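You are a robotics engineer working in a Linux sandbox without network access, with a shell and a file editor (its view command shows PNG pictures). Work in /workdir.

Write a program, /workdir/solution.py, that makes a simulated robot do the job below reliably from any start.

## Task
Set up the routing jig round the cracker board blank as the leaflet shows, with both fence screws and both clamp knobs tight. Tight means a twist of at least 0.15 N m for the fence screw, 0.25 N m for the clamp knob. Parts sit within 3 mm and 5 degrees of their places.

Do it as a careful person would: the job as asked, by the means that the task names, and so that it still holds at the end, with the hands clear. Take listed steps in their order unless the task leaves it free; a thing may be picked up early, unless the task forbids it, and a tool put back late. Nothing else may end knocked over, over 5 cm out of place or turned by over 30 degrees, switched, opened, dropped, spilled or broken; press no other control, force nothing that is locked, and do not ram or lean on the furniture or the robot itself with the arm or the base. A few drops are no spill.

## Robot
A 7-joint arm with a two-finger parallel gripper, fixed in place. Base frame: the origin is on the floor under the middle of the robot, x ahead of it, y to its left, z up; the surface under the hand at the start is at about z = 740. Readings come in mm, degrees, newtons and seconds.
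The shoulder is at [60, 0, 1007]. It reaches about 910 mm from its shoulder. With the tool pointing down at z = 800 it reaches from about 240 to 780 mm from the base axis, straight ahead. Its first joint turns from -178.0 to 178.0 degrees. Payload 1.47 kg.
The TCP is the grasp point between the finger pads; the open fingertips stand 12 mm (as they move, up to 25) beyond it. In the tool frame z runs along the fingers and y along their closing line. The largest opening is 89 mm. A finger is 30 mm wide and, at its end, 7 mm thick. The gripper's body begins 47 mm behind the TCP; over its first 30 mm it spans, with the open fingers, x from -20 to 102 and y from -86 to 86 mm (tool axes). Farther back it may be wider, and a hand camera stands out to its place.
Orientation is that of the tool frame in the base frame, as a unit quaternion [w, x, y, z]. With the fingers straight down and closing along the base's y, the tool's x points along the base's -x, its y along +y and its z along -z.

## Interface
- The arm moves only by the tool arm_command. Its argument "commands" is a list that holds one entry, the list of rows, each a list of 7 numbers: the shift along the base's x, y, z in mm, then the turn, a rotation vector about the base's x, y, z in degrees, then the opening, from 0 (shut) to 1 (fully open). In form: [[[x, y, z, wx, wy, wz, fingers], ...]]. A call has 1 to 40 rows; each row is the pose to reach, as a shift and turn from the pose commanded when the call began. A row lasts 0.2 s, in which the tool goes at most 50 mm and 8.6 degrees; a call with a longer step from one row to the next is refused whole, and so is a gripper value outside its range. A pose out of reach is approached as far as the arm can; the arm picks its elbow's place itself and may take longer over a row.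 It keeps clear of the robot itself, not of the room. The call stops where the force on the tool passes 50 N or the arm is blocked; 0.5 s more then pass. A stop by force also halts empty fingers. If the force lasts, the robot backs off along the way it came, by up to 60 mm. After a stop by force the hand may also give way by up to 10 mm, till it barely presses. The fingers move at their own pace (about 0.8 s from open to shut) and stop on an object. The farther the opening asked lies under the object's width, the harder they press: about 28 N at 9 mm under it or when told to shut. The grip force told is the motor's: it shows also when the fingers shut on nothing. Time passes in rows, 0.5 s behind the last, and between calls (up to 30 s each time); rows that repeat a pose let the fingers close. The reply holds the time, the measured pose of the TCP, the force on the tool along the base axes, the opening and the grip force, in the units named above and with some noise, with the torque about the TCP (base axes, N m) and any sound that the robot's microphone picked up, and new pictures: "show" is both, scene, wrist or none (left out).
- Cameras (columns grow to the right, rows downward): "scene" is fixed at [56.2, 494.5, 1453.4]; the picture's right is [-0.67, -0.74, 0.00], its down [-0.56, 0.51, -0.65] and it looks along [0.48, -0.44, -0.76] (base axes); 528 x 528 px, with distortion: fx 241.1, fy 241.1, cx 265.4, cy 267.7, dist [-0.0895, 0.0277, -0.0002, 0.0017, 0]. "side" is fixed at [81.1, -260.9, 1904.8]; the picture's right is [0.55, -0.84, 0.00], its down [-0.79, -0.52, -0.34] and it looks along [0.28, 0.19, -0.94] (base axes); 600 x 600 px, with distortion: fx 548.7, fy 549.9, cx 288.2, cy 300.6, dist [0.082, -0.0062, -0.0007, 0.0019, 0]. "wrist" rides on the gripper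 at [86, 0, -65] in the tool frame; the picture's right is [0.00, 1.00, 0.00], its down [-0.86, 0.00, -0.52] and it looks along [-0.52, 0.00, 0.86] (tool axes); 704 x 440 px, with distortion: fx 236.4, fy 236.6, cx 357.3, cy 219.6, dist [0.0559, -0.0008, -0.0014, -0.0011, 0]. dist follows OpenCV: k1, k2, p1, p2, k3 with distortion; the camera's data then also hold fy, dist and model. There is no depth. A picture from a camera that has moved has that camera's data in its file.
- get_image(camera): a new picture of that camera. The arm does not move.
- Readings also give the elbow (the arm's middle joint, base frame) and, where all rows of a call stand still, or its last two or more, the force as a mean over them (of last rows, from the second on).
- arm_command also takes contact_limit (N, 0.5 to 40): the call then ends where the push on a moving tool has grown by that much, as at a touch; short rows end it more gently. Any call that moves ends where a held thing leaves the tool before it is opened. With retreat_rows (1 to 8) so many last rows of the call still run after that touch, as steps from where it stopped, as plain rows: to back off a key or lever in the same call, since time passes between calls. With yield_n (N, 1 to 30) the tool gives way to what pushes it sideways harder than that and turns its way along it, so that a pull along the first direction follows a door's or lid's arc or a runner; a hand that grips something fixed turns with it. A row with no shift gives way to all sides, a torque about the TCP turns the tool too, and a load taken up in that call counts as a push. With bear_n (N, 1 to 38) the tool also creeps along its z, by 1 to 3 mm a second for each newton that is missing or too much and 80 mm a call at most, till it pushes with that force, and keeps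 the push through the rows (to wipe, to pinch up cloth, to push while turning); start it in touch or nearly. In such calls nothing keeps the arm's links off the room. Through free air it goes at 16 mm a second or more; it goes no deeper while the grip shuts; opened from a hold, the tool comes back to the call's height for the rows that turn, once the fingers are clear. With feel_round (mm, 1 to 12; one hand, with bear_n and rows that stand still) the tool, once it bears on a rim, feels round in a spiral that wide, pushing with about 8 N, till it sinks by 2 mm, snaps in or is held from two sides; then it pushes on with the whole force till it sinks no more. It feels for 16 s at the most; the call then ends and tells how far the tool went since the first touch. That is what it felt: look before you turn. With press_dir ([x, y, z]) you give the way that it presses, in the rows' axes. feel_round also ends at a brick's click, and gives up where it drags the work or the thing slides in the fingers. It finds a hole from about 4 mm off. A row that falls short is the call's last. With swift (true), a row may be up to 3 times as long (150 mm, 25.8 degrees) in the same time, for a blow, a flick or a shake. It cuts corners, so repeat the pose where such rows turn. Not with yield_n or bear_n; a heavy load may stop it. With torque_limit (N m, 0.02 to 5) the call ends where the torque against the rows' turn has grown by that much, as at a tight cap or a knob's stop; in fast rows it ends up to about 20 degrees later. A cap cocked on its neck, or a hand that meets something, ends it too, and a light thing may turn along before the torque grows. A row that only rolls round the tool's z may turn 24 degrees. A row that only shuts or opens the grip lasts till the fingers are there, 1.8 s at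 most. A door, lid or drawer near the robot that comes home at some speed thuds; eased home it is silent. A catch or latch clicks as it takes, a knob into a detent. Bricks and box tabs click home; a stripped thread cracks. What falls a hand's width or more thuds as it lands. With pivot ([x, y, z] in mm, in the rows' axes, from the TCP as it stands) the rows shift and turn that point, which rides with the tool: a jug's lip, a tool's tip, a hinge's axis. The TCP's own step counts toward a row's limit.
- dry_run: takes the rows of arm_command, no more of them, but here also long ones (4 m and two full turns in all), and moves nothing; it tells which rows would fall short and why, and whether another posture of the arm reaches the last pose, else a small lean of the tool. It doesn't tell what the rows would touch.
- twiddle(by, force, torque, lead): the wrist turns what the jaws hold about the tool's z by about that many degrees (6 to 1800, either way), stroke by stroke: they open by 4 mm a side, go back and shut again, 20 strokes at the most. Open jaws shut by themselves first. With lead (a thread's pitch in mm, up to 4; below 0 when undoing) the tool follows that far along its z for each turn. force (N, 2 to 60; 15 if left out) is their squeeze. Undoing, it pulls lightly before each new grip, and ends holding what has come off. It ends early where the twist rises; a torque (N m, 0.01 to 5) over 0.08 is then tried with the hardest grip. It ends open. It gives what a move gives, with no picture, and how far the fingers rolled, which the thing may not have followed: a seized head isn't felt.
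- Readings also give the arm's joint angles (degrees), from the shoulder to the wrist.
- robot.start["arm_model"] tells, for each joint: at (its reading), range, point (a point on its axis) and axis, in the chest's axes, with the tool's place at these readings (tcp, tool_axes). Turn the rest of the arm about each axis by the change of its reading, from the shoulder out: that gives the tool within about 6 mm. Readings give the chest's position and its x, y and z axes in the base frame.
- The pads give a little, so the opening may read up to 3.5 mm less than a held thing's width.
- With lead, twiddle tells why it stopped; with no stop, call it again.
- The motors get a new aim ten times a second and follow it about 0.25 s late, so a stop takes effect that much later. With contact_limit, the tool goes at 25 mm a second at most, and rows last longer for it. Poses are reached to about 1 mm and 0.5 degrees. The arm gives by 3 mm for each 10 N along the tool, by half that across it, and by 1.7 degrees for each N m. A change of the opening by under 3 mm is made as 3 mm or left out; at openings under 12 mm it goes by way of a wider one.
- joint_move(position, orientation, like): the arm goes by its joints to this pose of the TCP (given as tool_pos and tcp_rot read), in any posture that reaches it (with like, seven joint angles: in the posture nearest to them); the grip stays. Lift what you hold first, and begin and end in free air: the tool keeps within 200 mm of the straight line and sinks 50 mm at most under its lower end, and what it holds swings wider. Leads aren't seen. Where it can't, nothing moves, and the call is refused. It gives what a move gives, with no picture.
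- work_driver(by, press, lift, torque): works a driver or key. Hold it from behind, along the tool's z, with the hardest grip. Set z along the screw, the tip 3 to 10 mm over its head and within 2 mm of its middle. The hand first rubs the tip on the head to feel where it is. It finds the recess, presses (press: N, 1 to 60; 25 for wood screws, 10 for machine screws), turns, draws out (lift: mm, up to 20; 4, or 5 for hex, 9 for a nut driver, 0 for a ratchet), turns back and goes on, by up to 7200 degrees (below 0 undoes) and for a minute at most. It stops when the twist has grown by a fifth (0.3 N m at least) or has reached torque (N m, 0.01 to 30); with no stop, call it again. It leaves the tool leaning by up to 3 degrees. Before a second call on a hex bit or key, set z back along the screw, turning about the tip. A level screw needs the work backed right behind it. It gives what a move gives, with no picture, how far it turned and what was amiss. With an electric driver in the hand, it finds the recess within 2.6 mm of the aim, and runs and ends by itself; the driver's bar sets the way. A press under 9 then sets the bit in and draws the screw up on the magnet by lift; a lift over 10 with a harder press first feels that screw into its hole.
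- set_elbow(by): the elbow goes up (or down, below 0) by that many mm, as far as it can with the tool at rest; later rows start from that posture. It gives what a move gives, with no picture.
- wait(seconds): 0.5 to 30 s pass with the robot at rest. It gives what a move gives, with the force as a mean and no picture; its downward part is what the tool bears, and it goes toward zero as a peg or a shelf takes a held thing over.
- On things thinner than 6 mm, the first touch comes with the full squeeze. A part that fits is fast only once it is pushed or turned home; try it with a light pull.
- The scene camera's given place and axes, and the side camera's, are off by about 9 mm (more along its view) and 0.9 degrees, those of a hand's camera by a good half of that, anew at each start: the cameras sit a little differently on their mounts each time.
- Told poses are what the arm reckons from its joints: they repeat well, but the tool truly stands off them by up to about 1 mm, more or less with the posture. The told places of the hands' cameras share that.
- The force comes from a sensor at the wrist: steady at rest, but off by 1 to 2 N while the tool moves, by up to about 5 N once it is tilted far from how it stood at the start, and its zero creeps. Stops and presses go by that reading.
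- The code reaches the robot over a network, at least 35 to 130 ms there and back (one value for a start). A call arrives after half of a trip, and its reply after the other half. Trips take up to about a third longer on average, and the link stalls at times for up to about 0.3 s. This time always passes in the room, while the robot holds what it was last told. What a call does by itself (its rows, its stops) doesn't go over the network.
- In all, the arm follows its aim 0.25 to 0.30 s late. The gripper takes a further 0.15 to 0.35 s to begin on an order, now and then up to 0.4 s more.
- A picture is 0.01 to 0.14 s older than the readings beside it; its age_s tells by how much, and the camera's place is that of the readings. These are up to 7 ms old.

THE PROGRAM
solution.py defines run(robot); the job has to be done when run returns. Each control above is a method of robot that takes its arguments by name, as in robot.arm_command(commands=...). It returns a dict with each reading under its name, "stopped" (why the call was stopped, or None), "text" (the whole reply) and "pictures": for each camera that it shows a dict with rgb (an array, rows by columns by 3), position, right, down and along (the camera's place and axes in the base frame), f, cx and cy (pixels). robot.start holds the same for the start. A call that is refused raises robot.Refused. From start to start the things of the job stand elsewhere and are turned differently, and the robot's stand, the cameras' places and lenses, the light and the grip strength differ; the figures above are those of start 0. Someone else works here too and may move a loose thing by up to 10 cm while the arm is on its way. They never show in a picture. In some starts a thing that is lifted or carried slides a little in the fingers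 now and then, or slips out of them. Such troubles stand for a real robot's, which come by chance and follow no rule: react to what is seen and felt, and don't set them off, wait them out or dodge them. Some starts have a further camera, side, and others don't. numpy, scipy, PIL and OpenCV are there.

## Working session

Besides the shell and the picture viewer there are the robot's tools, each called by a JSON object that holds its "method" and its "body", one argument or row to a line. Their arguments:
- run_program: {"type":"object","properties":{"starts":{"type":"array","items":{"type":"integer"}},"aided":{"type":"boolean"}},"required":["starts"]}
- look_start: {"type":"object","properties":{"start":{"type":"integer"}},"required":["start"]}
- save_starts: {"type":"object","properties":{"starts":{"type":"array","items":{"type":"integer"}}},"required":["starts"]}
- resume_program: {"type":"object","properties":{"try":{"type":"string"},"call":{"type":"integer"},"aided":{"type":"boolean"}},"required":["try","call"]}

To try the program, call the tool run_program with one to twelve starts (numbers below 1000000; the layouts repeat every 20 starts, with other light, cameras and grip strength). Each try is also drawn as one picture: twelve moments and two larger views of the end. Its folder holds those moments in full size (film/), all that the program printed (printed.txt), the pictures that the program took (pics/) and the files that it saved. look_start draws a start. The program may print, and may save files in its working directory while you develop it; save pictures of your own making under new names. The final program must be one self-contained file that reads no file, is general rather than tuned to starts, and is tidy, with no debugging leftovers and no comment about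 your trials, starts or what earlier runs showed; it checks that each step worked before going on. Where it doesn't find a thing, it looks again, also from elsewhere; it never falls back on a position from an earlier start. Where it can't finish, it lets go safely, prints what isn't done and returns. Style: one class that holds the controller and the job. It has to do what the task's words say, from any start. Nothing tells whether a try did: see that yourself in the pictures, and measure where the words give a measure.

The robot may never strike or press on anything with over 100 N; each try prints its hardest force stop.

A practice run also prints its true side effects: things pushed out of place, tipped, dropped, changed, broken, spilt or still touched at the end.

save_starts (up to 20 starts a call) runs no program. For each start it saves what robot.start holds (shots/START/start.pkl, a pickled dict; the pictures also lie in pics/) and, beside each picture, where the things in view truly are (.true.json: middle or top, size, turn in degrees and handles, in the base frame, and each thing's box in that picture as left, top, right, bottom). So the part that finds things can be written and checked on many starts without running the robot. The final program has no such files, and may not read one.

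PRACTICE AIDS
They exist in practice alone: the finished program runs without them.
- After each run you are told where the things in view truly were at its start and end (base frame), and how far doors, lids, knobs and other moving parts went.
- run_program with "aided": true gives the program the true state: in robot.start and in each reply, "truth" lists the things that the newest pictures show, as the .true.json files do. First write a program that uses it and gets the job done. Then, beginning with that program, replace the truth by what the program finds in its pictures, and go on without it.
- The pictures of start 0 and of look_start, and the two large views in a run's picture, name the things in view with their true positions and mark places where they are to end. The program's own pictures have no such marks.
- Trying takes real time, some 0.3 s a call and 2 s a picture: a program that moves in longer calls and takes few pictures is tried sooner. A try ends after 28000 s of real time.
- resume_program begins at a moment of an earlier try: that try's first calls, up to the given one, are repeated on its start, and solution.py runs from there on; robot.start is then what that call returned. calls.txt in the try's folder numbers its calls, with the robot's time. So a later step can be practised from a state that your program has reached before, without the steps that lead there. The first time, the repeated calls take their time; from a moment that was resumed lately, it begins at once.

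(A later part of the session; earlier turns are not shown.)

{"method": "run_program", "body": {
  "starts": [102,103,104,106,108,109,110,111,113,119],
  "aided": true
}}

```text
start 102: the program ran to its end; ended at 601 s after 228 calls; force stops 0; side effects: none; picture: runs/023_start102/film.png
truly, at the start (base frame, mm): routing jig base middle [463.0, 329.0, 783.0], turned -45.0 degrees; drilled fence middle [64.0, 501.0, 759.0], turned -42.0 degrees; stop peg middle [493.0, 75.0, 754.0], turned 28.0 degrees; stop peg middle [806.0, 105.0, 763.0], turned -135.0 degrees; stop peg middle [651.0, -86.0, 763.0], turned 23.0 degrees; cracker board blank middle [130.0, 574.0, 759.0], turned -42.0 degrees; trough template middle [215.0, 667.0, 767.0], turned -42.0 degrees; heel post middle [651.0, 67.0, 772.0], turned 172.0 degrees; hold-down bar middle [686.0, 99.0, 757.0], turned -45.0 degrees; heel post middle [602.0, 103.0, 772.0], turned -50.0 degrees; hold-down bar middle [739.0, 152.0, 757.0], turned -45.0 degrees; fence screw middle [679.0, -134.0, 754.0], turned -104.0 degrees; fence screw middle [745.0, -163.0, 751.0], turned -82.0 degrees; clamp knob middle [546.0, -45.0, 756.0], turned 145.0 degrees; clamp knob middle [774.0, -6.0, 762.0], turned -159.0 degrees; leaflet middle [641.0, 496.0, 873.0], turned -42.0 degrees
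truly, at the end (base frame, mm): routing jig base middle [463.0, 329.0, 783.0], turned -45.0 degrees; drilled fence middle [494.0, 360.0, 770.0], turned -45.0 degrees; stop peg middle [493.0, 75.0, 754.0], turned 28.0 degrees; stop peg middle [806.0, 105.0, 763.0], turned -135.0 degrees; stop peg middle [651.0, -86.0, 763.0], turned 23.0 degrees; cracker board blank middle [130.0, 574.0, 759.0], turned -42.0 degrees; trough template middle [215.0, 667.0, 767.0], turned -42.0 degrees; heel post middle [651.0, 67.0, 772.0], turned 172.0 degrees; hold-down bar middle [686.0, 99.0, 757.0], turned -45.0 degrees; heel post middle [602.0, 103.0, 772.0], turned -50.0 degrees; hold-down bar middle [739.0, 152.0, 757.0], turned -45.0 degrees; fence screw middle [535.0, 337.0, 776.0], turned 106.0 degrees; fence screw middle [745.0, -163.0, 751.0], turned -82.0 degrees; clamp knob middle [546.0, -45.0, 756.0], turned 145.0 degrees; clamp knob middle [774.0, -6.0, 762.0], turned -159.0 degrees; leaflet middle [641.0, 496.0, 873.0], turned -42.0 degrees
Stopped: no loose screw was found. Not done: screw, peg, blank, template, post, bar, knob.

start 103: the program ran to its end; ended at 2332 s after 1372 calls; force stops 0; side effects: none; picture: runs/023_start103/film.png
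truly, at the start (base frame, mm): routing jig base middle [463.0, 329.0, 783.0], turned -45.0 degrees; drilled fence middle [76.0, 551.0, 759.0], turned -48.0 degrees; stop peg middle [461.0, 89.0, 754.0], turned -8.0 degrees; stop peg middle [750.0, 50.0, 763.0], turned 76.0 degrees; stop peg middle [612.0, -62.0, 763.0], turned -108.0 degrees; cracker board blank middle [149.0, 616.0, 759.0], turned -48.0 degrees; trough template middle [243.0, 701.0, 767.0], turned -48.0 degrees; heel post middle [599.0, 17.0, 760.0], turned -84.0 degrees; hold-down bar middle [695.0, 102.0, 757.0], turned -46.0 degrees; heel post middle [607.0, 95.0, 772.0], turned 176.0 degrees; hold-down bar middle [749.0, 154.0, 757.0], turned -46.0 degrees; fence screw middle [685.0, -79.0, 754.0], turned -134.0 degrees; fence screw middle [758.0, -125.0, 754.0], turned -36.0 degrees; clamp knob middle [707.0, -26.0, 762.0], turned -46.0 degrees; clamp knob middle [788.0, -81.0, 762.0], turned 160.0 degrees
truly, at the end (base frame, mm): routing jig base middle [463.0, 328.0, 783.0], turned -45.0 degrees; drilled fence middle [494.0, 359.0, 770.0], turned -45.0 degrees; stop peg middle [348.0, 423.0, 761.0], turned 119.0 degrees; stop peg middle [360.0, 353.0, 761.0], turned 82.0 degrees; stop peg middle [488.0, 225.0, 761.0], turned -71.0 degrees; cracker board blank middle [452.0, 317.0, 770.0], turned -45.0 degrees; trough template middle [455.0, 321.0, 786.0], turned -45.0 degrees; heel post middle [601.0, 169.0, 770.0], turned 91.0 degrees; hold-down bar middle [328.0, 443.0, 800.0], turned -44.0 degrees; heel post middle [304.0, 466.0, 770.0], turned -65.0 degrees; hold-down bar middle [577.0, 193.0, 800.0], turned -44.0 degrees; fence screw middle [535.0, 337.0, 771.0], turned -10.0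 degrees; fence screw middle [472.0, 401.0, 771.0], turned -89.0 degrees; clamp knob middle [328.0, 442.0, 821.0], turned -26.0 degrees; clamp knob middle [577.0, 193.0, 821.0], turned 156.0 degrees; leaflet middle [687.0, 536.0, 873.0], turned -55.0 degrees
The jig is set up, with both screws and both knobs tight.

start 104: the program ran to its end; ended at 1733 s after 714 calls; force stops 0; side effects: none; picture: runs/023_start104/film.png
truly, at the start (base frame, mm): routing jig base middle [392.0, 400.0, 783.0], turned -45.0 degrees; drilled fence middle [6.0, 537.0, 759.0], turned -24.0 degrees; stop peg middle [431.0, 177.0, 754.0], turned -176.0 degrees; stop peg middle [589.0, 17.0, 763.0], turned 114.0 degrees; stop peg middle [679.0, 107.0, 763.0], turned 37.0 degrees; cracker board blank middle [61.0, 659.0, 759.0], turned 140.0 degrees; trough template middle [168.0, 734.0, 767.0], turned -45.0 degrees; heel post middle [464.0, 150.0, 751.0], turned -62.0 degrees; hold-down bar middle [621.0, 162.0, 757.0], turned -43.0 degrees; heel post middle [602.0, 125.0, 772.0], turned -10.0 degrees; hold-down bar middle [702.0, 193.0, 757.0], turned 164.0 degrees; fence screw middle [659.0, -100.0, 754.0], turned 15.0 degrees; fence screw middle [760.0, 27.0, 754.0], turned 41.0 degrees; clamp knob middle [620.0, 55.0, 762.0], turned 155.0 degrees; clamp knob middle [698.0, 48.0, 762.0], turned 47.0 degrees; leaflet middle [544.0, 667.0, 873.0], turned -47.0 degrees
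truly, at the end (base frame, mm): routing jig base middle [392.0, 400.0, 783.0], turned -45.0 degrees; drilled fence middle [423.0, 430.0, 770.0], turned -45.0 degrees; stop peg middle [358.0, 223.0, 754.0], turned -72.0 degrees; stop peg middle [277.0, 494.0, 761.0], turned 16.0 degrees; stop peg middle [289.0, 424.0, 761.0], turned 68.0 degrees; cracker board blank middle [61.0, 659.0, 759.0], turned 140.0 degrees; trough template middle [168.0, 734.0, 767.0], turned -45.0 degrees; heel post middle [464.0, 150.0, 751.0], turned -62.0 degrees; hold-down bar middle [621.0, 162.0, 757.0], turned -43.0 degrees; heel post middle [602.0, 125.0, 772.0], turned -10.0 degrees; hold-down bar middle [702.0, 193.0, 757.0], turned 164.0 degrees; fence screw middle [401.0, 472.0, 771.0], turned -89.0 degrees; fence screw middle [465.0, 408.0, 771.0], turned 54.0 degrees; clamp knob middle [620.0, 55.0, 762.0], turned 155.0 degrees; clamp knob middle [699.0, 48.0, 762.0], turned 47.0 degrees; leaflet middle [544.0, 667.0, 873.0], turned -47.0 degrees
Stopped: the peg did not go into its place. Not done: peg, blank, template, post, bar, knob.

start 106: the program ran to its end; ended at 2177 s after 1253 calls; force stops 0; side effects: none; picture: runs/023_start106/film.png
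truly, at the start (base frame, mm): routing jig base middle [460.0, 5.0, 783.0], turned -90.0 degrees; drilled fence middle [334.0, 377.0, 759.0], turned -87.0 degrees; stop peg middle [445.0, -409.0, 763.0], turned 138.0 degrees; stop peg middle [277.0, -379.0, 763.0], turned 7.0 degrees; stop peg middle [553.0, -410.0, 763.0], turned -139.0 degrees; cracker board blank middle [465.0, 422.0, 759.0], turned -89.0 degrees; trough template middle [591.0, 425.0, 767.0], turned -89.0 degrees; heel post middle [300.0, -212.0, 763.0], turned 110.0 degrees; hold-down bar middle [455.0, -315.0, 757.0], turned -90.0 degrees; heel post middle [340.0, -292.0, 772.0], turned -161.0 degrees; hold-down bar middle [548.0, -298.0, 757.0], turned 11.0 degrees; fence screw middle [431.0, -485.0, 754.0], turned -64.0 degrees; fence screw middle [464.0, -503.0, 754.0], turned -94.0 degrees; clamp knob middle [357.0, -400.0, 762.0], turned 80.0 degrees; clamp knob middle [310.0, -555.0, 756.0], turned -58.0 degrees; orange tee hex key middle [495.0, -470.0, 797.0], turned -90.0 degrees
truly, at the end (base frame, mm): routing jig base middle [460.0, 5.0, 783.0], turned -90.0 degrees; drilled fence middle [503.0, 5.0, 770.0], turned -90.0 degrees; stop peg middle [445.0, 154.0, 761.0], turned -118.0 degrees; stop peg middle [405.0, 95.0, 761.0], turned 64.0 degrees; stop peg middle [405.0, -85.0, 761.0], turned -123.0 degrees; cracker board blank middle [445.0, 5.0, 770.0], turned -90.0 degrees; trough template middle [449.0, 5.0, 786.0], turned -90.0 degrees; heel post middle [445.0, 215.0, 770.0], turned -126.0 degrees; hold-down bar middle [444.0, -171.0, 800.0], turned -89.0 degrees; heel post middle [445.0, -205.0, 770.0], turned 172.0 degrees; hold-down bar middle [446.0, 181.0, 800.0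], turned 90.0 degrees; fence screw middle [517.0, -40.0, 771.0], turned -20.0 degrees; fence screw middle [517.0, 50.0, 771.0], turned -44.0 degrees; clamp knob middle [445.0, 181.0, 821.0], turned 111.0 degrees; clamp knob middle [445.0, -171.0, 821.0], turned -65.0 degrees; leaflet middle [738.0, -10.0, 873.0], turned -97.0 degrees
The jig is set up, with both screws and both knobs tight.

start 108: the program ran to its end; ended at 808 s after 350 calls; force stops 1, the hardest at 50 N; side effects: none; picture: runs/023_start108/film.png
truly, at the start (base frame, mm): routing jig base middle [510.0, -95.0, 783.0], turned -90.0 degrees; drilled fence middle [374.0, 317.0, 759.0], turned -93.0 degrees; stop peg middle [328.0, -271.0, 754.0], turned 119.0 degrees; stop peg middle [341.0, -402.0, 763.0], turned -61.0 degrees; stop peg middle [321.0, -518.0, 763.0], turned -111.0 degrees; cracker board blank middle [472.0, 312.0, 759.0], turned -93.0 degrees; trough template middle [599.0, 306.0, 767.0], turned -93.0 degrees; heel post middle [394.0, -394.0, 772.0], turned 114.0 degrees; hold-down bar middle [505.0, -415.0, 757.0], turned -90.0 degrees; heel post middle [389.0, -317.0, 763.0], turned -89.0 degrees; hold-down bar middle [582.0, -451.0, 757.0], turned -88.0 degrees; fence screw middle [604.0, -564.0, 754.0], turned 7.0 degrees; fence screw middle [329.0, -605.0, 754.0], turned -130.0 degrees; clamp knob middle [459.0, -521.0, 762.0], turned -82.0 degrees; clamp knob middle [497.0, -624.0, 762.0], turned 8.0 degrees; second routing jig parts board middle [485.0, -490.0, 764.0], turned -90.0 degrees
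truly, at the end (base frame, mm): routing jig base middle [510.0, -95.0, 783.0], turned -90.0 degrees; drilled fence middle [554.0, -95.0, 770.0], turned -90.0 degrees; stop peg middle [328.0, -271.0, 754.0], turned 119.0 degrees; stop peg middle [341.0, -402.0, 763.0], turned -61.0 degrees; stop peg middle [321.0, -518.0, 763.0], turned -111.0 degrees; cracker board blank middle [472.0, 312.0, 759.0], turned -93.0 degrees; trough template middle [599.0, 306.0, 767.0], turned -93.0 degrees; heel post middle [394.0, -394.0, 772.0], turned 114.0 degrees; hold-down bar middle [505.0, -415.0, 757.0], turned -90.0 degrees; heel post middle [389.0, -317.0, 763.0], turned -89.0 degrees; hold-down bar middle [455.0, -96.0, 768.0], turned -90.0 degrees; fence screw middle [604.0, -564.0, 754.0], turned 7.0 degrees; fence screw middle [567.0, -140.0, 771.0], turned -62.0 degrees; clamp knob middle [459.0, -521.0, 762.0], turned -82.0 degrees; clamp knob middle [497.0, -624.0, 762.0], turned 8.0 degrees; leaflet middle [785.0, -111.0, 873.0], turned -95.0 degrees
Stopped: the screw did not go into its place. Not done: screw, peg, blank, template, post, bar, knob.

start 109: the program ran to its end; ended at 640 s after 279 calls; force stops 0; side effects: none; picture: runs/023_start109/film.png
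truly, at the start (base frame, mm): routing jig base middle [392.0, 400.0, 783.0], turned -45.0 degrees; drilled fence middle [126.0, 407.0, 756.0], turned -52.0 degrees; stop peg middle [646.0, 88.0, 763.0], turned 14.0 degrees; stop peg middle [588.0, -9.0, 763.0], turned 134.0 degrees; stop peg middle [381.0, 162.0, 754.0], turned -142.0 degrees; cracker board blank middle [67.0, 639.0, 759.0], turned -44.0 degrees; trough template middle [156.0, 729.0, 767.0], turned -44.0 degrees; heel post middle [576.0, 141.0, 772.0], turned -141.0 degrees; hold-down bar middle [615.0, 170.0, 757.0], turned -45.0 degrees; heel post middle [549.0, 110.0, 772.0], turned 17.0 degrees; hold-down bar middle [668.0, 223.0, 757.0], turned -45.0 degrees; fence screw middle [771.0, 122.0, 754.0], turned -5.0 degrees; fence screw middle [743.0, 26.0, 754.0], turned 84.0 degrees; clamp knob middle [606.0, 50.0, 762.0], turned -45.0 degrees; clamp knob middle [689.0, -18.0, 762.0], turned -45.0 degrees; second routing jig parts board middle [654.0, 103.0, 764.0], turned -45.0 degrees
truly, at the end (base frame, mm): routing jig base middle [392.0, 400.0, 783.0], turned -45.0 degrees; drilled fence middle [423.0, 430.0, 770.0], turned -45.0 degrees; stop peg middle [646.0, 88.0, 763.0], turned 14.0 degrees; stop peg middle [588.0, -9.0, 763.0], turned 134.0 degrees; stop peg middle [381.0, 162.0, 754.0], turned -142.0 degrees; cracker board blank middle [67.0, 639.0, 759.0], turned -44.0 degrees; trough template middle [156.0, 729.0, 767.0], turned -44.0 degrees; heel post middle [576.0, 141.0, 772.0], turned -141.0 degrees; hold-down bar middle [615.0, 170.0, 757.0], turned -45.0 degrees; heel post middle [549.0, 110.0, 772.0], turned 17.0 degrees; hold-down bar middle [668.0, 223.0, 757.0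], turned -45.0 degrees; fence screw middle [465.0, 408.0, 771.0], turned 114.0 degrees; fence screw middle [401.0, 472.0, 776.0], turned -108.0 degrees; clamp knob middle [606.0, 50.0, 762.0], turned -45.0 degrees; clamp knob middle [689.0, -18.0, 762.0], turned -45.0 degrees; leaflet middle [519.0, 668.0, 873.0], turned -38.0 degrees
Stopped: no loose screw was found. Not done: screw, peg, blank, template, post, bar, knob.

start 110: the program ran to its end; ended at 1592 s after 928 calls; force stops 0; side effects: none; picture: runs/023_start110/film.png
truly, at the start (base frame, mm): routing jig base middle [460.0, -95.0, 783.0], turned -90.0 degrees; drilled fence middle [292.0, 320.0, 759.0], turned -92.0 degrees; stop peg middle [332.0, -252.0, 754.0], turned 33.0 degrees; stop peg middle [289.0, -470.0, 763.0], turned 15.0 degrees; stop peg middle [460.0, -530.0, 763.0], turned 143.0 degrees; cracker board blank middle [390.0, 316.0, 759.0], turned -92.0 degrees; trough template middle [517.0, 311.0, 767.0], turned -92.0 degrees; heel post middle [352.0, -355.0, 772.0], turned 149.0 degrees; hold-down bar middle [449.0, -428.0, 757.0], turned -121.0 degrees; heel post middle [373.0, -412.0, 772.0], turned -178.0 degrees; hold-down bar middle [530.0, -415.0, 757.0], turned -90.0 degrees; fence screw middle [328.0, -571.0, 754.0], turned -132.0 degrees; fence screw middle [300.0, -610.0, 766.0], turned -90.0 degrees; clamp knob middle [375.0, -515.0, 762.0], turned -90.0 degrees; clamp knob middle [366.0, -620.0, 762.0], turned 95.0 degrees; leaflet middle [756.0, -54.0, 873.0], turned -80.0 degrees
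truly, at the end (base frame, mm): routing jig base middle [459.0, -95.0, 783.0], turned -90.0 degrees; drilled fence middle [503.0, -95.0, 770.0], turned -90.0 degrees; stop peg middle [332.0, -252.0, 754.0], turned 33.0 degrees; stop peg middle [289.0, -470.0, 763.0], turned 15.0 degrees; stop peg middle [460.0, -530.0, 763.0], turned 143.0 degrees; cracker board blank middle [390.0, 316.0, 759.0], turned -92.0 degrees; trough template middle [517.0, 311.0, 767.0], turned -92.0 degrees; heel post middle [352.0, -355.0, 772.0], turned 149.0 degrees; hold-down bar middle [449.0, -428.0, 757.0], turned -121.0 degrees; heel post middle [373.0, -412.0, 772.0], turned -178.0 degrees; hold-down bar middle [530.0, -415.0, 757.0], turned -90.0 degrees; fence screw middle [516.0, -140.0, 771.0], turned 101.0 degrees; fence screw middle [516.0, -50.0, 771.0], turned -52.0 degrees; clamp knob middle [375.0, -515.0, 762.0], turned -90.0 degrees; clamp knob middle [366.0, -620.0, 762.0], turned 95.0 degrees; leaflet middle [756.0, -54.0, 873.0], turned -80.0 degrees
Stopped: no loose key was found. Not done: screw, peg, blank, template, post, bar, knob.

start 111: the program ran to its end; ended at 1335 s after 744 calls; force stops 0; side effects: none; picture: runs/023_start111/film.png
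truly, at the start (base frame, mm): routing jig base middle [460.0, 5.0, 783.0], turned -90.0 degrees; drilled fence middle [301.0, 431.0, 759.0], turned 93.0 degrees; stop peg middle [287.0, -180.0, 748.0], turned 154.0 degrees; stop peg middle [280.0, -292.0, 763.0], turned -64.0 degrees; stop peg middle [290.0, -369.0, 763.0], turned -2.0 degrees; cracker board blank middle [415.0, 431.0, 759.0], turned -89.0 degrees; trough template middle [541.0, 433.0, 767.0], turned -89.0 degrees; heel post middle [535.0, -271.0, 772.0], turned 113.0 degrees; hold-down bar middle [455.0, -315.0, 757.0], turned -90.0 degrees; heel post middle [389.0, -354.0, 772.0], turned 144.0 degrees; hold-down bar middle [553.0, -350.0, 757.0], turned 139.0 degrees; fence screw middle [277.0, -457.0, 754.0], turned 135.0 degrees; fence screw middle [544.0, -438.0, 754.0], turned 34.0 degrees; clamp knob middle [429.0, -414.0, 762.0], turned 166.0 degrees; clamp knob middle [419.0, -492.0, 762.0], turned 6.0 degrees; orange tee hex key middle [495.0, -470.0, 797.0], turned -90.0 degrees
truly, at the end (base frame, mm): routing jig base middle [460.0, 5.0, 783.0], turned -90.0 degrees; drilled fence middle [504.0, 5.0, 770.0], turned -90.0 degrees; stop peg middle [532.0, 425.0, 757.0], turned -167.0 degrees; stop peg middle [280.0, -292.0, 763.0], turned -64.0 degrees; stop peg middle [290.0, -369.0, 763.0], turned -2.0 degrees; cracker board blank middle [415.0, 431.0, 759.0], turned -89.0 degrees; trough template middle [541.0, 433.0, 767.0], turned -89.0 degrees; heel post middle [535.0, -271.0, 772.0], turned 113.0 degrees; hold-down bar middle [455.0, -315.0, 757.0], turned -90.0 degrees; heel post middle [389.0, -354.0, 772.0], turned 144.0 degrees; hold-down bar middle [553.0, -350.0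, 757.0], turned 139.0 degrees; fence screw middle [517.0, 50.0, 771.0], turned -9.0 degrees; fence screw middle [517.0, -40.0, 771.0], turned 74.0 degrees; clamp knob middle [429.0, -414.0, 762.0], turned 166.0 degrees; clamp knob middle [419.0, -492.0, 762.0], turned 6.0 degrees; leaflet middle [780.0, 62.0, 873.0], turned -94.0 degrees
Stopped: the peg did not go into its place. Not done: peg, blank, template, post, bar, knob.

start 113: the program ran to its end; ended at 2482 s after 1430 calls; force stops 0; side effects: none; picture: runs/023_start113/film.png
truly, at the start (base frame, mm): routing jig base middle [428.0, 364.0, 783.0], turned -45.0 degrees; drilled fence middle [44.0, 546.0, 759.0], turned -39.0 degrees; stop peg middle [464.0, 151.0, 754.0], turned 159.0 degrees; stop peg middle [495.0, 69.0, 763.0], turned 34.0 degrees; stop peg middle [552.0, -4.0, 763.0], turned -88.0 degrees; cracker board blank middle [106.0, 623.0, 759.0], turned -39.0 degrees; trough template middle [185.0, 721.0, 767.0], turned -39.0 degrees; heel post middle [541.0, 64.0, 772.0], turned -148.0 degrees; hold-down bar middle [651.0, 134.0, 757.0], turned -45.0 degrees; heel post middle [597.0, 123.0, 772.0], turned -70.0 degrees; hold-down bar middle [707.0, 223.0, 757.0], turned 49.0 degrees; fence screw middle [663.0, -122.0, 754.0], turned -127.0 degrees; fence screw middle [706.0, -119.0, 754.0], turned -68.0 degrees; clamp knob middle [665.0, 7.0, 762.0], turned -45.0 degrees; clamp knob middle [759.0, -49.0, 762.0], turned -94.0 degrees; first routing jig parts board middle [121.0, 641.0, 750.0], turned -39.0 degrees
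truly, at the end (base frame, mm): routing jig base middle [428.0, 364.0, 783.0], turned -45.0 degrees; drilled fence middle [458.0, 395.0, 770.0], turned -45.0 degrees; stop peg middle [312.0, 459.0, 761.0], turned -73.0 degrees; stop peg middle [324.0, 389.0, 761.0], turned 92.0 degrees; stop peg middle [452.0, 261.0, 761.0], turned -43.0 degrees; cracker board blank middle [417.0, 354.0, 770.0], turned -45.0 degrees; trough template middle [420.0, 357.0, 786.0], turned -45.0 degrees; heel post middle [566.0, 205.0, 770.0], turned -165.0 degrees; hold-down bar middle [541.0, 229.0, 800.0], turned -44.0 degrees; heel post middle [268.0, 502.0, 770.0], turned 44.0 degrees; hold-down bar middle [292.0, 478.0, 800.0], turned 135.0 degrees; fence screw middle [500.0, 373.0, 771.0], turned 158.0 degrees; fence screw middle [436.0, 436.0, 771.0], turned -104.0 degrees; clamp knob middle [293.0, 478.0, 821.0], turned -11.0 degrees; clamp knob middle [541.0, 229.0, 821.0], turned -93.0 degrees; leaflet middle [625.0, 569.0, 873.0], turned -42.0 degrees
Stopped: no loose knob was found. Not done: knob.

start 119: the program ran to its end; ended at 1093 s after 484 calls; force stops 0; side effects: none; picture: runs/023_start119/film.png
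truly, at the start (base frame, mm): routing jig base middle [510.0, -145.0, 783.0], turned -90.0 degrees; drilled fence middle [366.0, 214.0, 759.0], turned -98.0 degrees; stop peg middle [387.0, -347.0, 754.0], turned -38.0 degrees; stop peg middle [417.0, -556.0, 763.0], turned 50.0 degrees; stop peg middle [361.0, -302.0, 754.0], turned -59.0 degrees; cracker board blank middle [476.0, 280.0, 759.0], turned -85.0 degrees; trough template middle [607.0, 260.0, 767.0], turned -90.0 degrees; heel post middle [417.0, -425.0, 772.0], turned -90.0 degrees; hold-down bar middle [505.0, -465.0, 757.0], turned -90.0 degrees; heel post middle [448.0, -492.0, 772.0], turned -109.0 degrees; hold-down bar middle [580.0, -465.0, 757.0], turned -90.0 degrees; fence screw middle [591.0, -614.0, 754.0], turned -67.0 degrees; fence screw middle [343.0, -582.0, 754.0], turned 77.0 degrees; clamp knob middle [324.0, -368.0, 753.0], turned -154.0 degrees; clamp knob middle [452.0, -676.0, 762.0], turned -125.0 degrees; leaflet middle [776.0, -240.0, 873.0], turned -91.0 degrees
truly, at the end (base frame, mm): routing jig base middle [511.0, -145.0, 783.0], turned -90.0 degrees; drilled fence middle [555.0, -145.0, 770.0], turned -90.0 degrees; stop peg middle [387.0, -347.0, 754.0], turned -38.0 degrees; stop peg middle [417.0, -556.0, 763.0], turned 50.0 degrees; stop peg middle [361.0, -302.0, 754.0], turned -59.0 degrees; cracker board blank middle [476.0, 280.0, 759.0], turned -85.0 degrees; trough template middle [607.0, 260.0, 767.0], turned -90.0 degrees; heel post middle [417.0, -425.0, 772.0], turned -90.0 degrees; hold-down bar middle [505.0, -465.0, 757.0], turned -90.0 degrees; heel post middle [448.0, -492.0, 772.0], turned -109.0 degrees; hold-down bar middle [580.0, -465.0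, 757.0], turned -90.0 degrees; fence screw middle [591.0, -614.0, 754.0], turned -67.0 degrees; fence screw middle [568.0, -190.0, 771.0], turned 125.0 degrees; clamp knob middle [324.0, -368.0, 753.0], turned -154.0 degrees; clamp knob middle [452.0, -676.0, 762.0], turned -125.0 degrees; leaflet middle [776.0, -240.0, 873.0], turned -91.0 degrees
Stopped: the screw did not go into its place. Not done: screw, peg, blank, template, post, bar, knob.
```

```bash
cd /workdir; ls; ls runs | tail -20; wc -l dev/jig.py; cat dev/dbg.py; cat dev/mk.sh; cat dev/ed.py
```

```text
__pycache__
all_truth.txt
dev
pics
runs
shots
solution.py
start0
022_start0
022_start11
022_start15
022_start16
022_start18
022_start2
022_start3
022_start5
022_start6
022_start8
023_start102
023_start103
023_start104
023_start106
023_start108
023_start109
023_start110
023_start111
023_start113
023_start119
1570 dev/jig.py


import pickle, time, traceback
np.set_printoptions(suppress=True, precision=1, linewidth=200)
def tl(R): return np.degrees(np.arcsin(np.clip(-R[2, 0], -1, 1)))
class Count:
    def __init__(s, robot): s.r = robot; s.n = 0; s.start = robot.start; s.Refused = robot.Refused; s.refused = []
    def __getattr__(s, k):
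        def f(**a):
            s.n += 1
            try: return getattr(s.r, k)(**a)
            except s.Refused as e:
                s.refused.append(str(e)[:70]); raise
        return f
class Dbg(JigSetter):
    def __init__(s, robot):
        s.T = {}; s.log = []; s.t0 = time.time(); s.scans = []; s.now = []; s.gauges = []; s.ev = open('ev.txt', 'w', buffering=1); s.plans = []
        s.stats = []; s.seens = []
        super().__init__(Count(robot))
    def say(s, *a): print('#%d %ds' % (s.robot.n, s.reply.get('clock', 0)), *a, file=s.ev)
    def J(s, p): return (s.jig.R.T @ (p - s.jig.p)).round(1)
    def note(s, r):
        if r.get('truth') and r.get('pictures'): s.now = r['truth']
        super().note(r)
        if r.get('stopped') and 'as much as was asked' not in r['stopped']: s.say('   STOP', r['stopped'], s.force)
        if 'twid' in r.get('text', '') or 'rolled' in r.get('text', ''): s.say('   TW', ' | '.join(l for l in r['text'].split('\n') if 'roll' in l or 'stop' in l or 'sound' in l), s.J(s.p), 'j7', s.joints[6])
        elif 'sound' in r.get('text', ''): s.say('   SOUND', [l for l in r['text'].split('\n') if 'sound' in l])
        return r
    def snap(s):
        v = super().snap(); v.n = len(s.log)
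        s.log.append({k: x for k, x in vars(v).items() if k not in ('tints', 'smooth', 'open', 'rgb')})
        s.log[-1]['truth'] = s.reply.get('truth')
        return v
    def state(s): return pickle.dumps((s.things, s.floors))
    def scan(s, views, middle, span, kinds):
        s.scans.append(([v.n for v in views], middle, span, list(kinds), s.state()))
        super().scan(views, middle, span, kinds)
        if span[0] > 100: s.say('  scan', len(s.scans) - 1, s.J(middle), span, ' '.join('%s:%s' % (k, ','.join('%.2f' % t.score for t in s.loose(k))) for k in kinds))
    def err(s, t, back=3):
        L = [o for v in s.log[-back:] for o in v['truth'] or [] if o['name'].split()[-1] == t.kind]
        if not L: return ''
        b = min(L, key=lambda o: np.linalg.norm(t.p - o['centre']))
        return 'err %s t%s' % ((t.p - b['centre']).round(1), b['tilt'])
    def d(s, t, back=3): return 'None' if t is None else '%s %.2f %s t%.0f y%.1f %s' % (t.kind, t.score, s.J(t.p), slope(t.R[:, 2]), bearing(s.jig.R.T @ t.R[:, 0]), s.err(t, back))
    def inspect(s, part):
        k = len(s.scans); r = super().inspect(part)
        s.say(' inspect', k, s.d(r) if r else 'NONE for ' + s.d(part)); return r
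    def deliver(s, h, to_seat):
        s.stats.append(s.held.kind[:2] + ('' if to_seat else '>'))
        return super().deliver(h, to_seat)
    def drive(s, seat):
        s.tw = []; s.driving = s.on_jig(*seat) + 17 * UP; s.say('  drive', seat, 'arc', len(s.key_arc(s.driving + 87 * UP)), 'tilt %.0f' % tl(s.R))
        r = super().drive(seat); s.driving = None; s.say('  drive', r, ' '.join(s.tw)); s.stats.append('D' if r else 'NODRIVE'); return r
    driving = None
    def tipat(s):
        k = s.load_pose(); return str(s.jig.R.T @ (k.p - 87 * k.R[:, 2] - s.driving)).replace('  ', ' ').replace('[ ', '[')
    def plan_relay(s, part, seat):
        s.plans.append((part, seat, s.state())); r = super().plan_relay(part, seat)
        if r is None: s.say(' NO PLAN', len(s.plans) - 1); s.stats.append('noplan')
        return r
    def has_moved(s, part):
        r = super().has_moved(part)
        if r: s.say('  MOVED?', len(s.log) - 1, s.err(part, 1)); s.stats.append('moved')
        return r
    def take(s, part, hold, check):
        h = hold; ax = h.goal[1] @ h.load.R.T
        s.say('  take cost %.1f tilt %.0f wr %.0f open %.0f/%.0f load %s drop %.1f gap %.1f -> tilt %.0f wr %.0f %s' % (h.cost, tl(h.R), s.wrist_turn(h.p, h.R), h.opening, h.width, h.load.p, h.drop, h.gap, tl(ax), s.wrist_turn(h.goal[0], ax), s.J(h.goal[0]).round()))
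        s.hold = hold; r = super().take(part, hold, check)
        if not r: s.say('  take FAILED'); s.stats.append('notaken')
        return r
    def grip(s, w):
        super().grip(w)
        if w == 0 and getattr(s, 'hold', None) is not None and np.linalg.norm(s.p - s.hold.p) < 8:
            s.say('  gripped %.1f off %s F %s' % (s.width, (s.p - s.hold.p), s.force))
    def fly(s, p, R):
        r = super().fly(p, R)
        if not r and s.jig is not None and s.inverse(p, R) is not None: s.say('   fly failed', s.J(s.p), s.J(p), 'tilt %.0f wr %.0f' % (tl(R), s.wrist_turn(p, R)), s.robot.refused); s.robot.refused = []
        return r
    def carry(s, p, R):
        r = super().carry(p, R)
        if not r: s.say('  carry FAILED', s.J(s.p), s.J(p), s.width)
        return r
    def insert(s, goal, drop):
        s.goal = goal; s.probes = []; r = super().insert(goal, drop)
        s.say('  insert', r, ' '.join(s.probes)); s.stats.append(str(len(s.probes)) if r else 'NOTIN'); s.goal = None
        return r
    def push(s, rest, depth=0.0):
        r = super().push(rest, depth)
        if getattr(s, 'goal', None) is not None and s.held is not None and np.ndim(rest):
            s.probes.append(('%s%s' % (s.jig.R.T @ (s.load_pose().p - s.goal[0]), (s.jig.R.T @ r).round())).replace('. ', ' ').replace('.]', ']').replace('  ', ' ').replace('[ ', '['))
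        return r
    def recover(s, kind):
        s.say('  LOST', kind, s.J(s.p)); s.stats.append('LOST'); return super().recover(kind)
    def put_aside(s):
        s.say('  put aside'); return super().put_aside()
    def fit(s, kind, poses):
        s.say('==', kind, s.J(poses[0][0]), '%ds real' % (time.time() - s.t0)); return super().fit(kind, poses)
    def spin(s, part, seat):
        s.tw = []; r = super().spin(part, seat); s.say('  spin', r, ' '.join(s.tw)); s.stats.append('T' if r else 'NOTTIGHT'); return r
    tw = []
    def roll(s, angle, step, lead=0.0, **o):
        a = s.wrist_turn(s.p, s.R); w = s.width; t = s.driving is not None and s.tipat(); super().roll(angle, step, lead, **o)
        if angle < -9 and t: s.tw.append('%s>%s%.0f%s' % (t, s.tipat(), s.wrist_turn(s.p, s.R) - a, '!' if s.reply['stopped'] else ''))
        elif angle < -20: s.tw.append('[%.0f w%.1f>%.1f T%.2f%s]' % (s.wrist_turn(s.p, s.R) - a, w, s.width, s.reply['torque'][2], '!' if s.reply['stopped'] else ''))
    def twist(s):
        r = super().twist(); s.tw.append('%.2f' % r); return r
    def seen_at(s, kind, pose):
        s.seens.append((len(s.log), kind, pose, s.state())); r = super().seen_at(kind, pose)
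        s.say(' seen_at', len(s.seens) - 1, s.d(r, 2), 'miss', s.jig.R.T @ (r.p - pose[0])); return r
    def find(s, *a):
        if time.time() - s.t0 > CAP: raise TimeoutError()
        return super().find(*a)
    def save(s):
        pickle.dump(dict(log=s.log, scans=s.scans, mount=s.mount, cast=s.cast, jig=s.jig, things=s.things, floors=s.floors, gauges=s.gauges, plans=s.plans, seens=s.seens,
                         start={k: v for k, v in s.robot.start.items() if k != 'pictures'}), open('log.pkl', 'wb'))


CAP = 5400
def run(robot):
    s = Dbg(robot)
    try:
        job(s) if 'job' in globals() else s.work()
    except Exception:
        traceback.print_exc(file=s.ev); print(traceback.format_exc()[-400:])
    finally:
        s.save(); s.say('END %ds real' % (time.time() - s.t0), ' '.join(s.stats))
#!/bin/sh
cd /workdir; cat dev/jig.py dev/dbg.py $1 > solution.py; python -m py_compile solution.py
class Ed:
    def __init__(s, f='/workdir/dev/jig.py'): s.f=f; s.s=open(f).read()
    def rep(s,a,b,n=1):
        assert s.s.count(a)==n, (s.s.count(a), a)
        s.s=s.s.replace(a,b)
    def meth(s,name,new):
        "replace a whole method"
        import re
        m=re.search(r'\n    def %s\(.*?(?=\n\n    (?:def |@|# ---|patience)|\n\n\n)'%name, s.s, re.S); assert m, name
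        s.s=s.s[:m.start()]+('\n'+new.strip('\n') if new else '')+s.s[m.end()+(0 if new else 1):]
    def save(s):
        compile(s.s,s.f,'exec'); open(s.f,'w').write(s.s)
```

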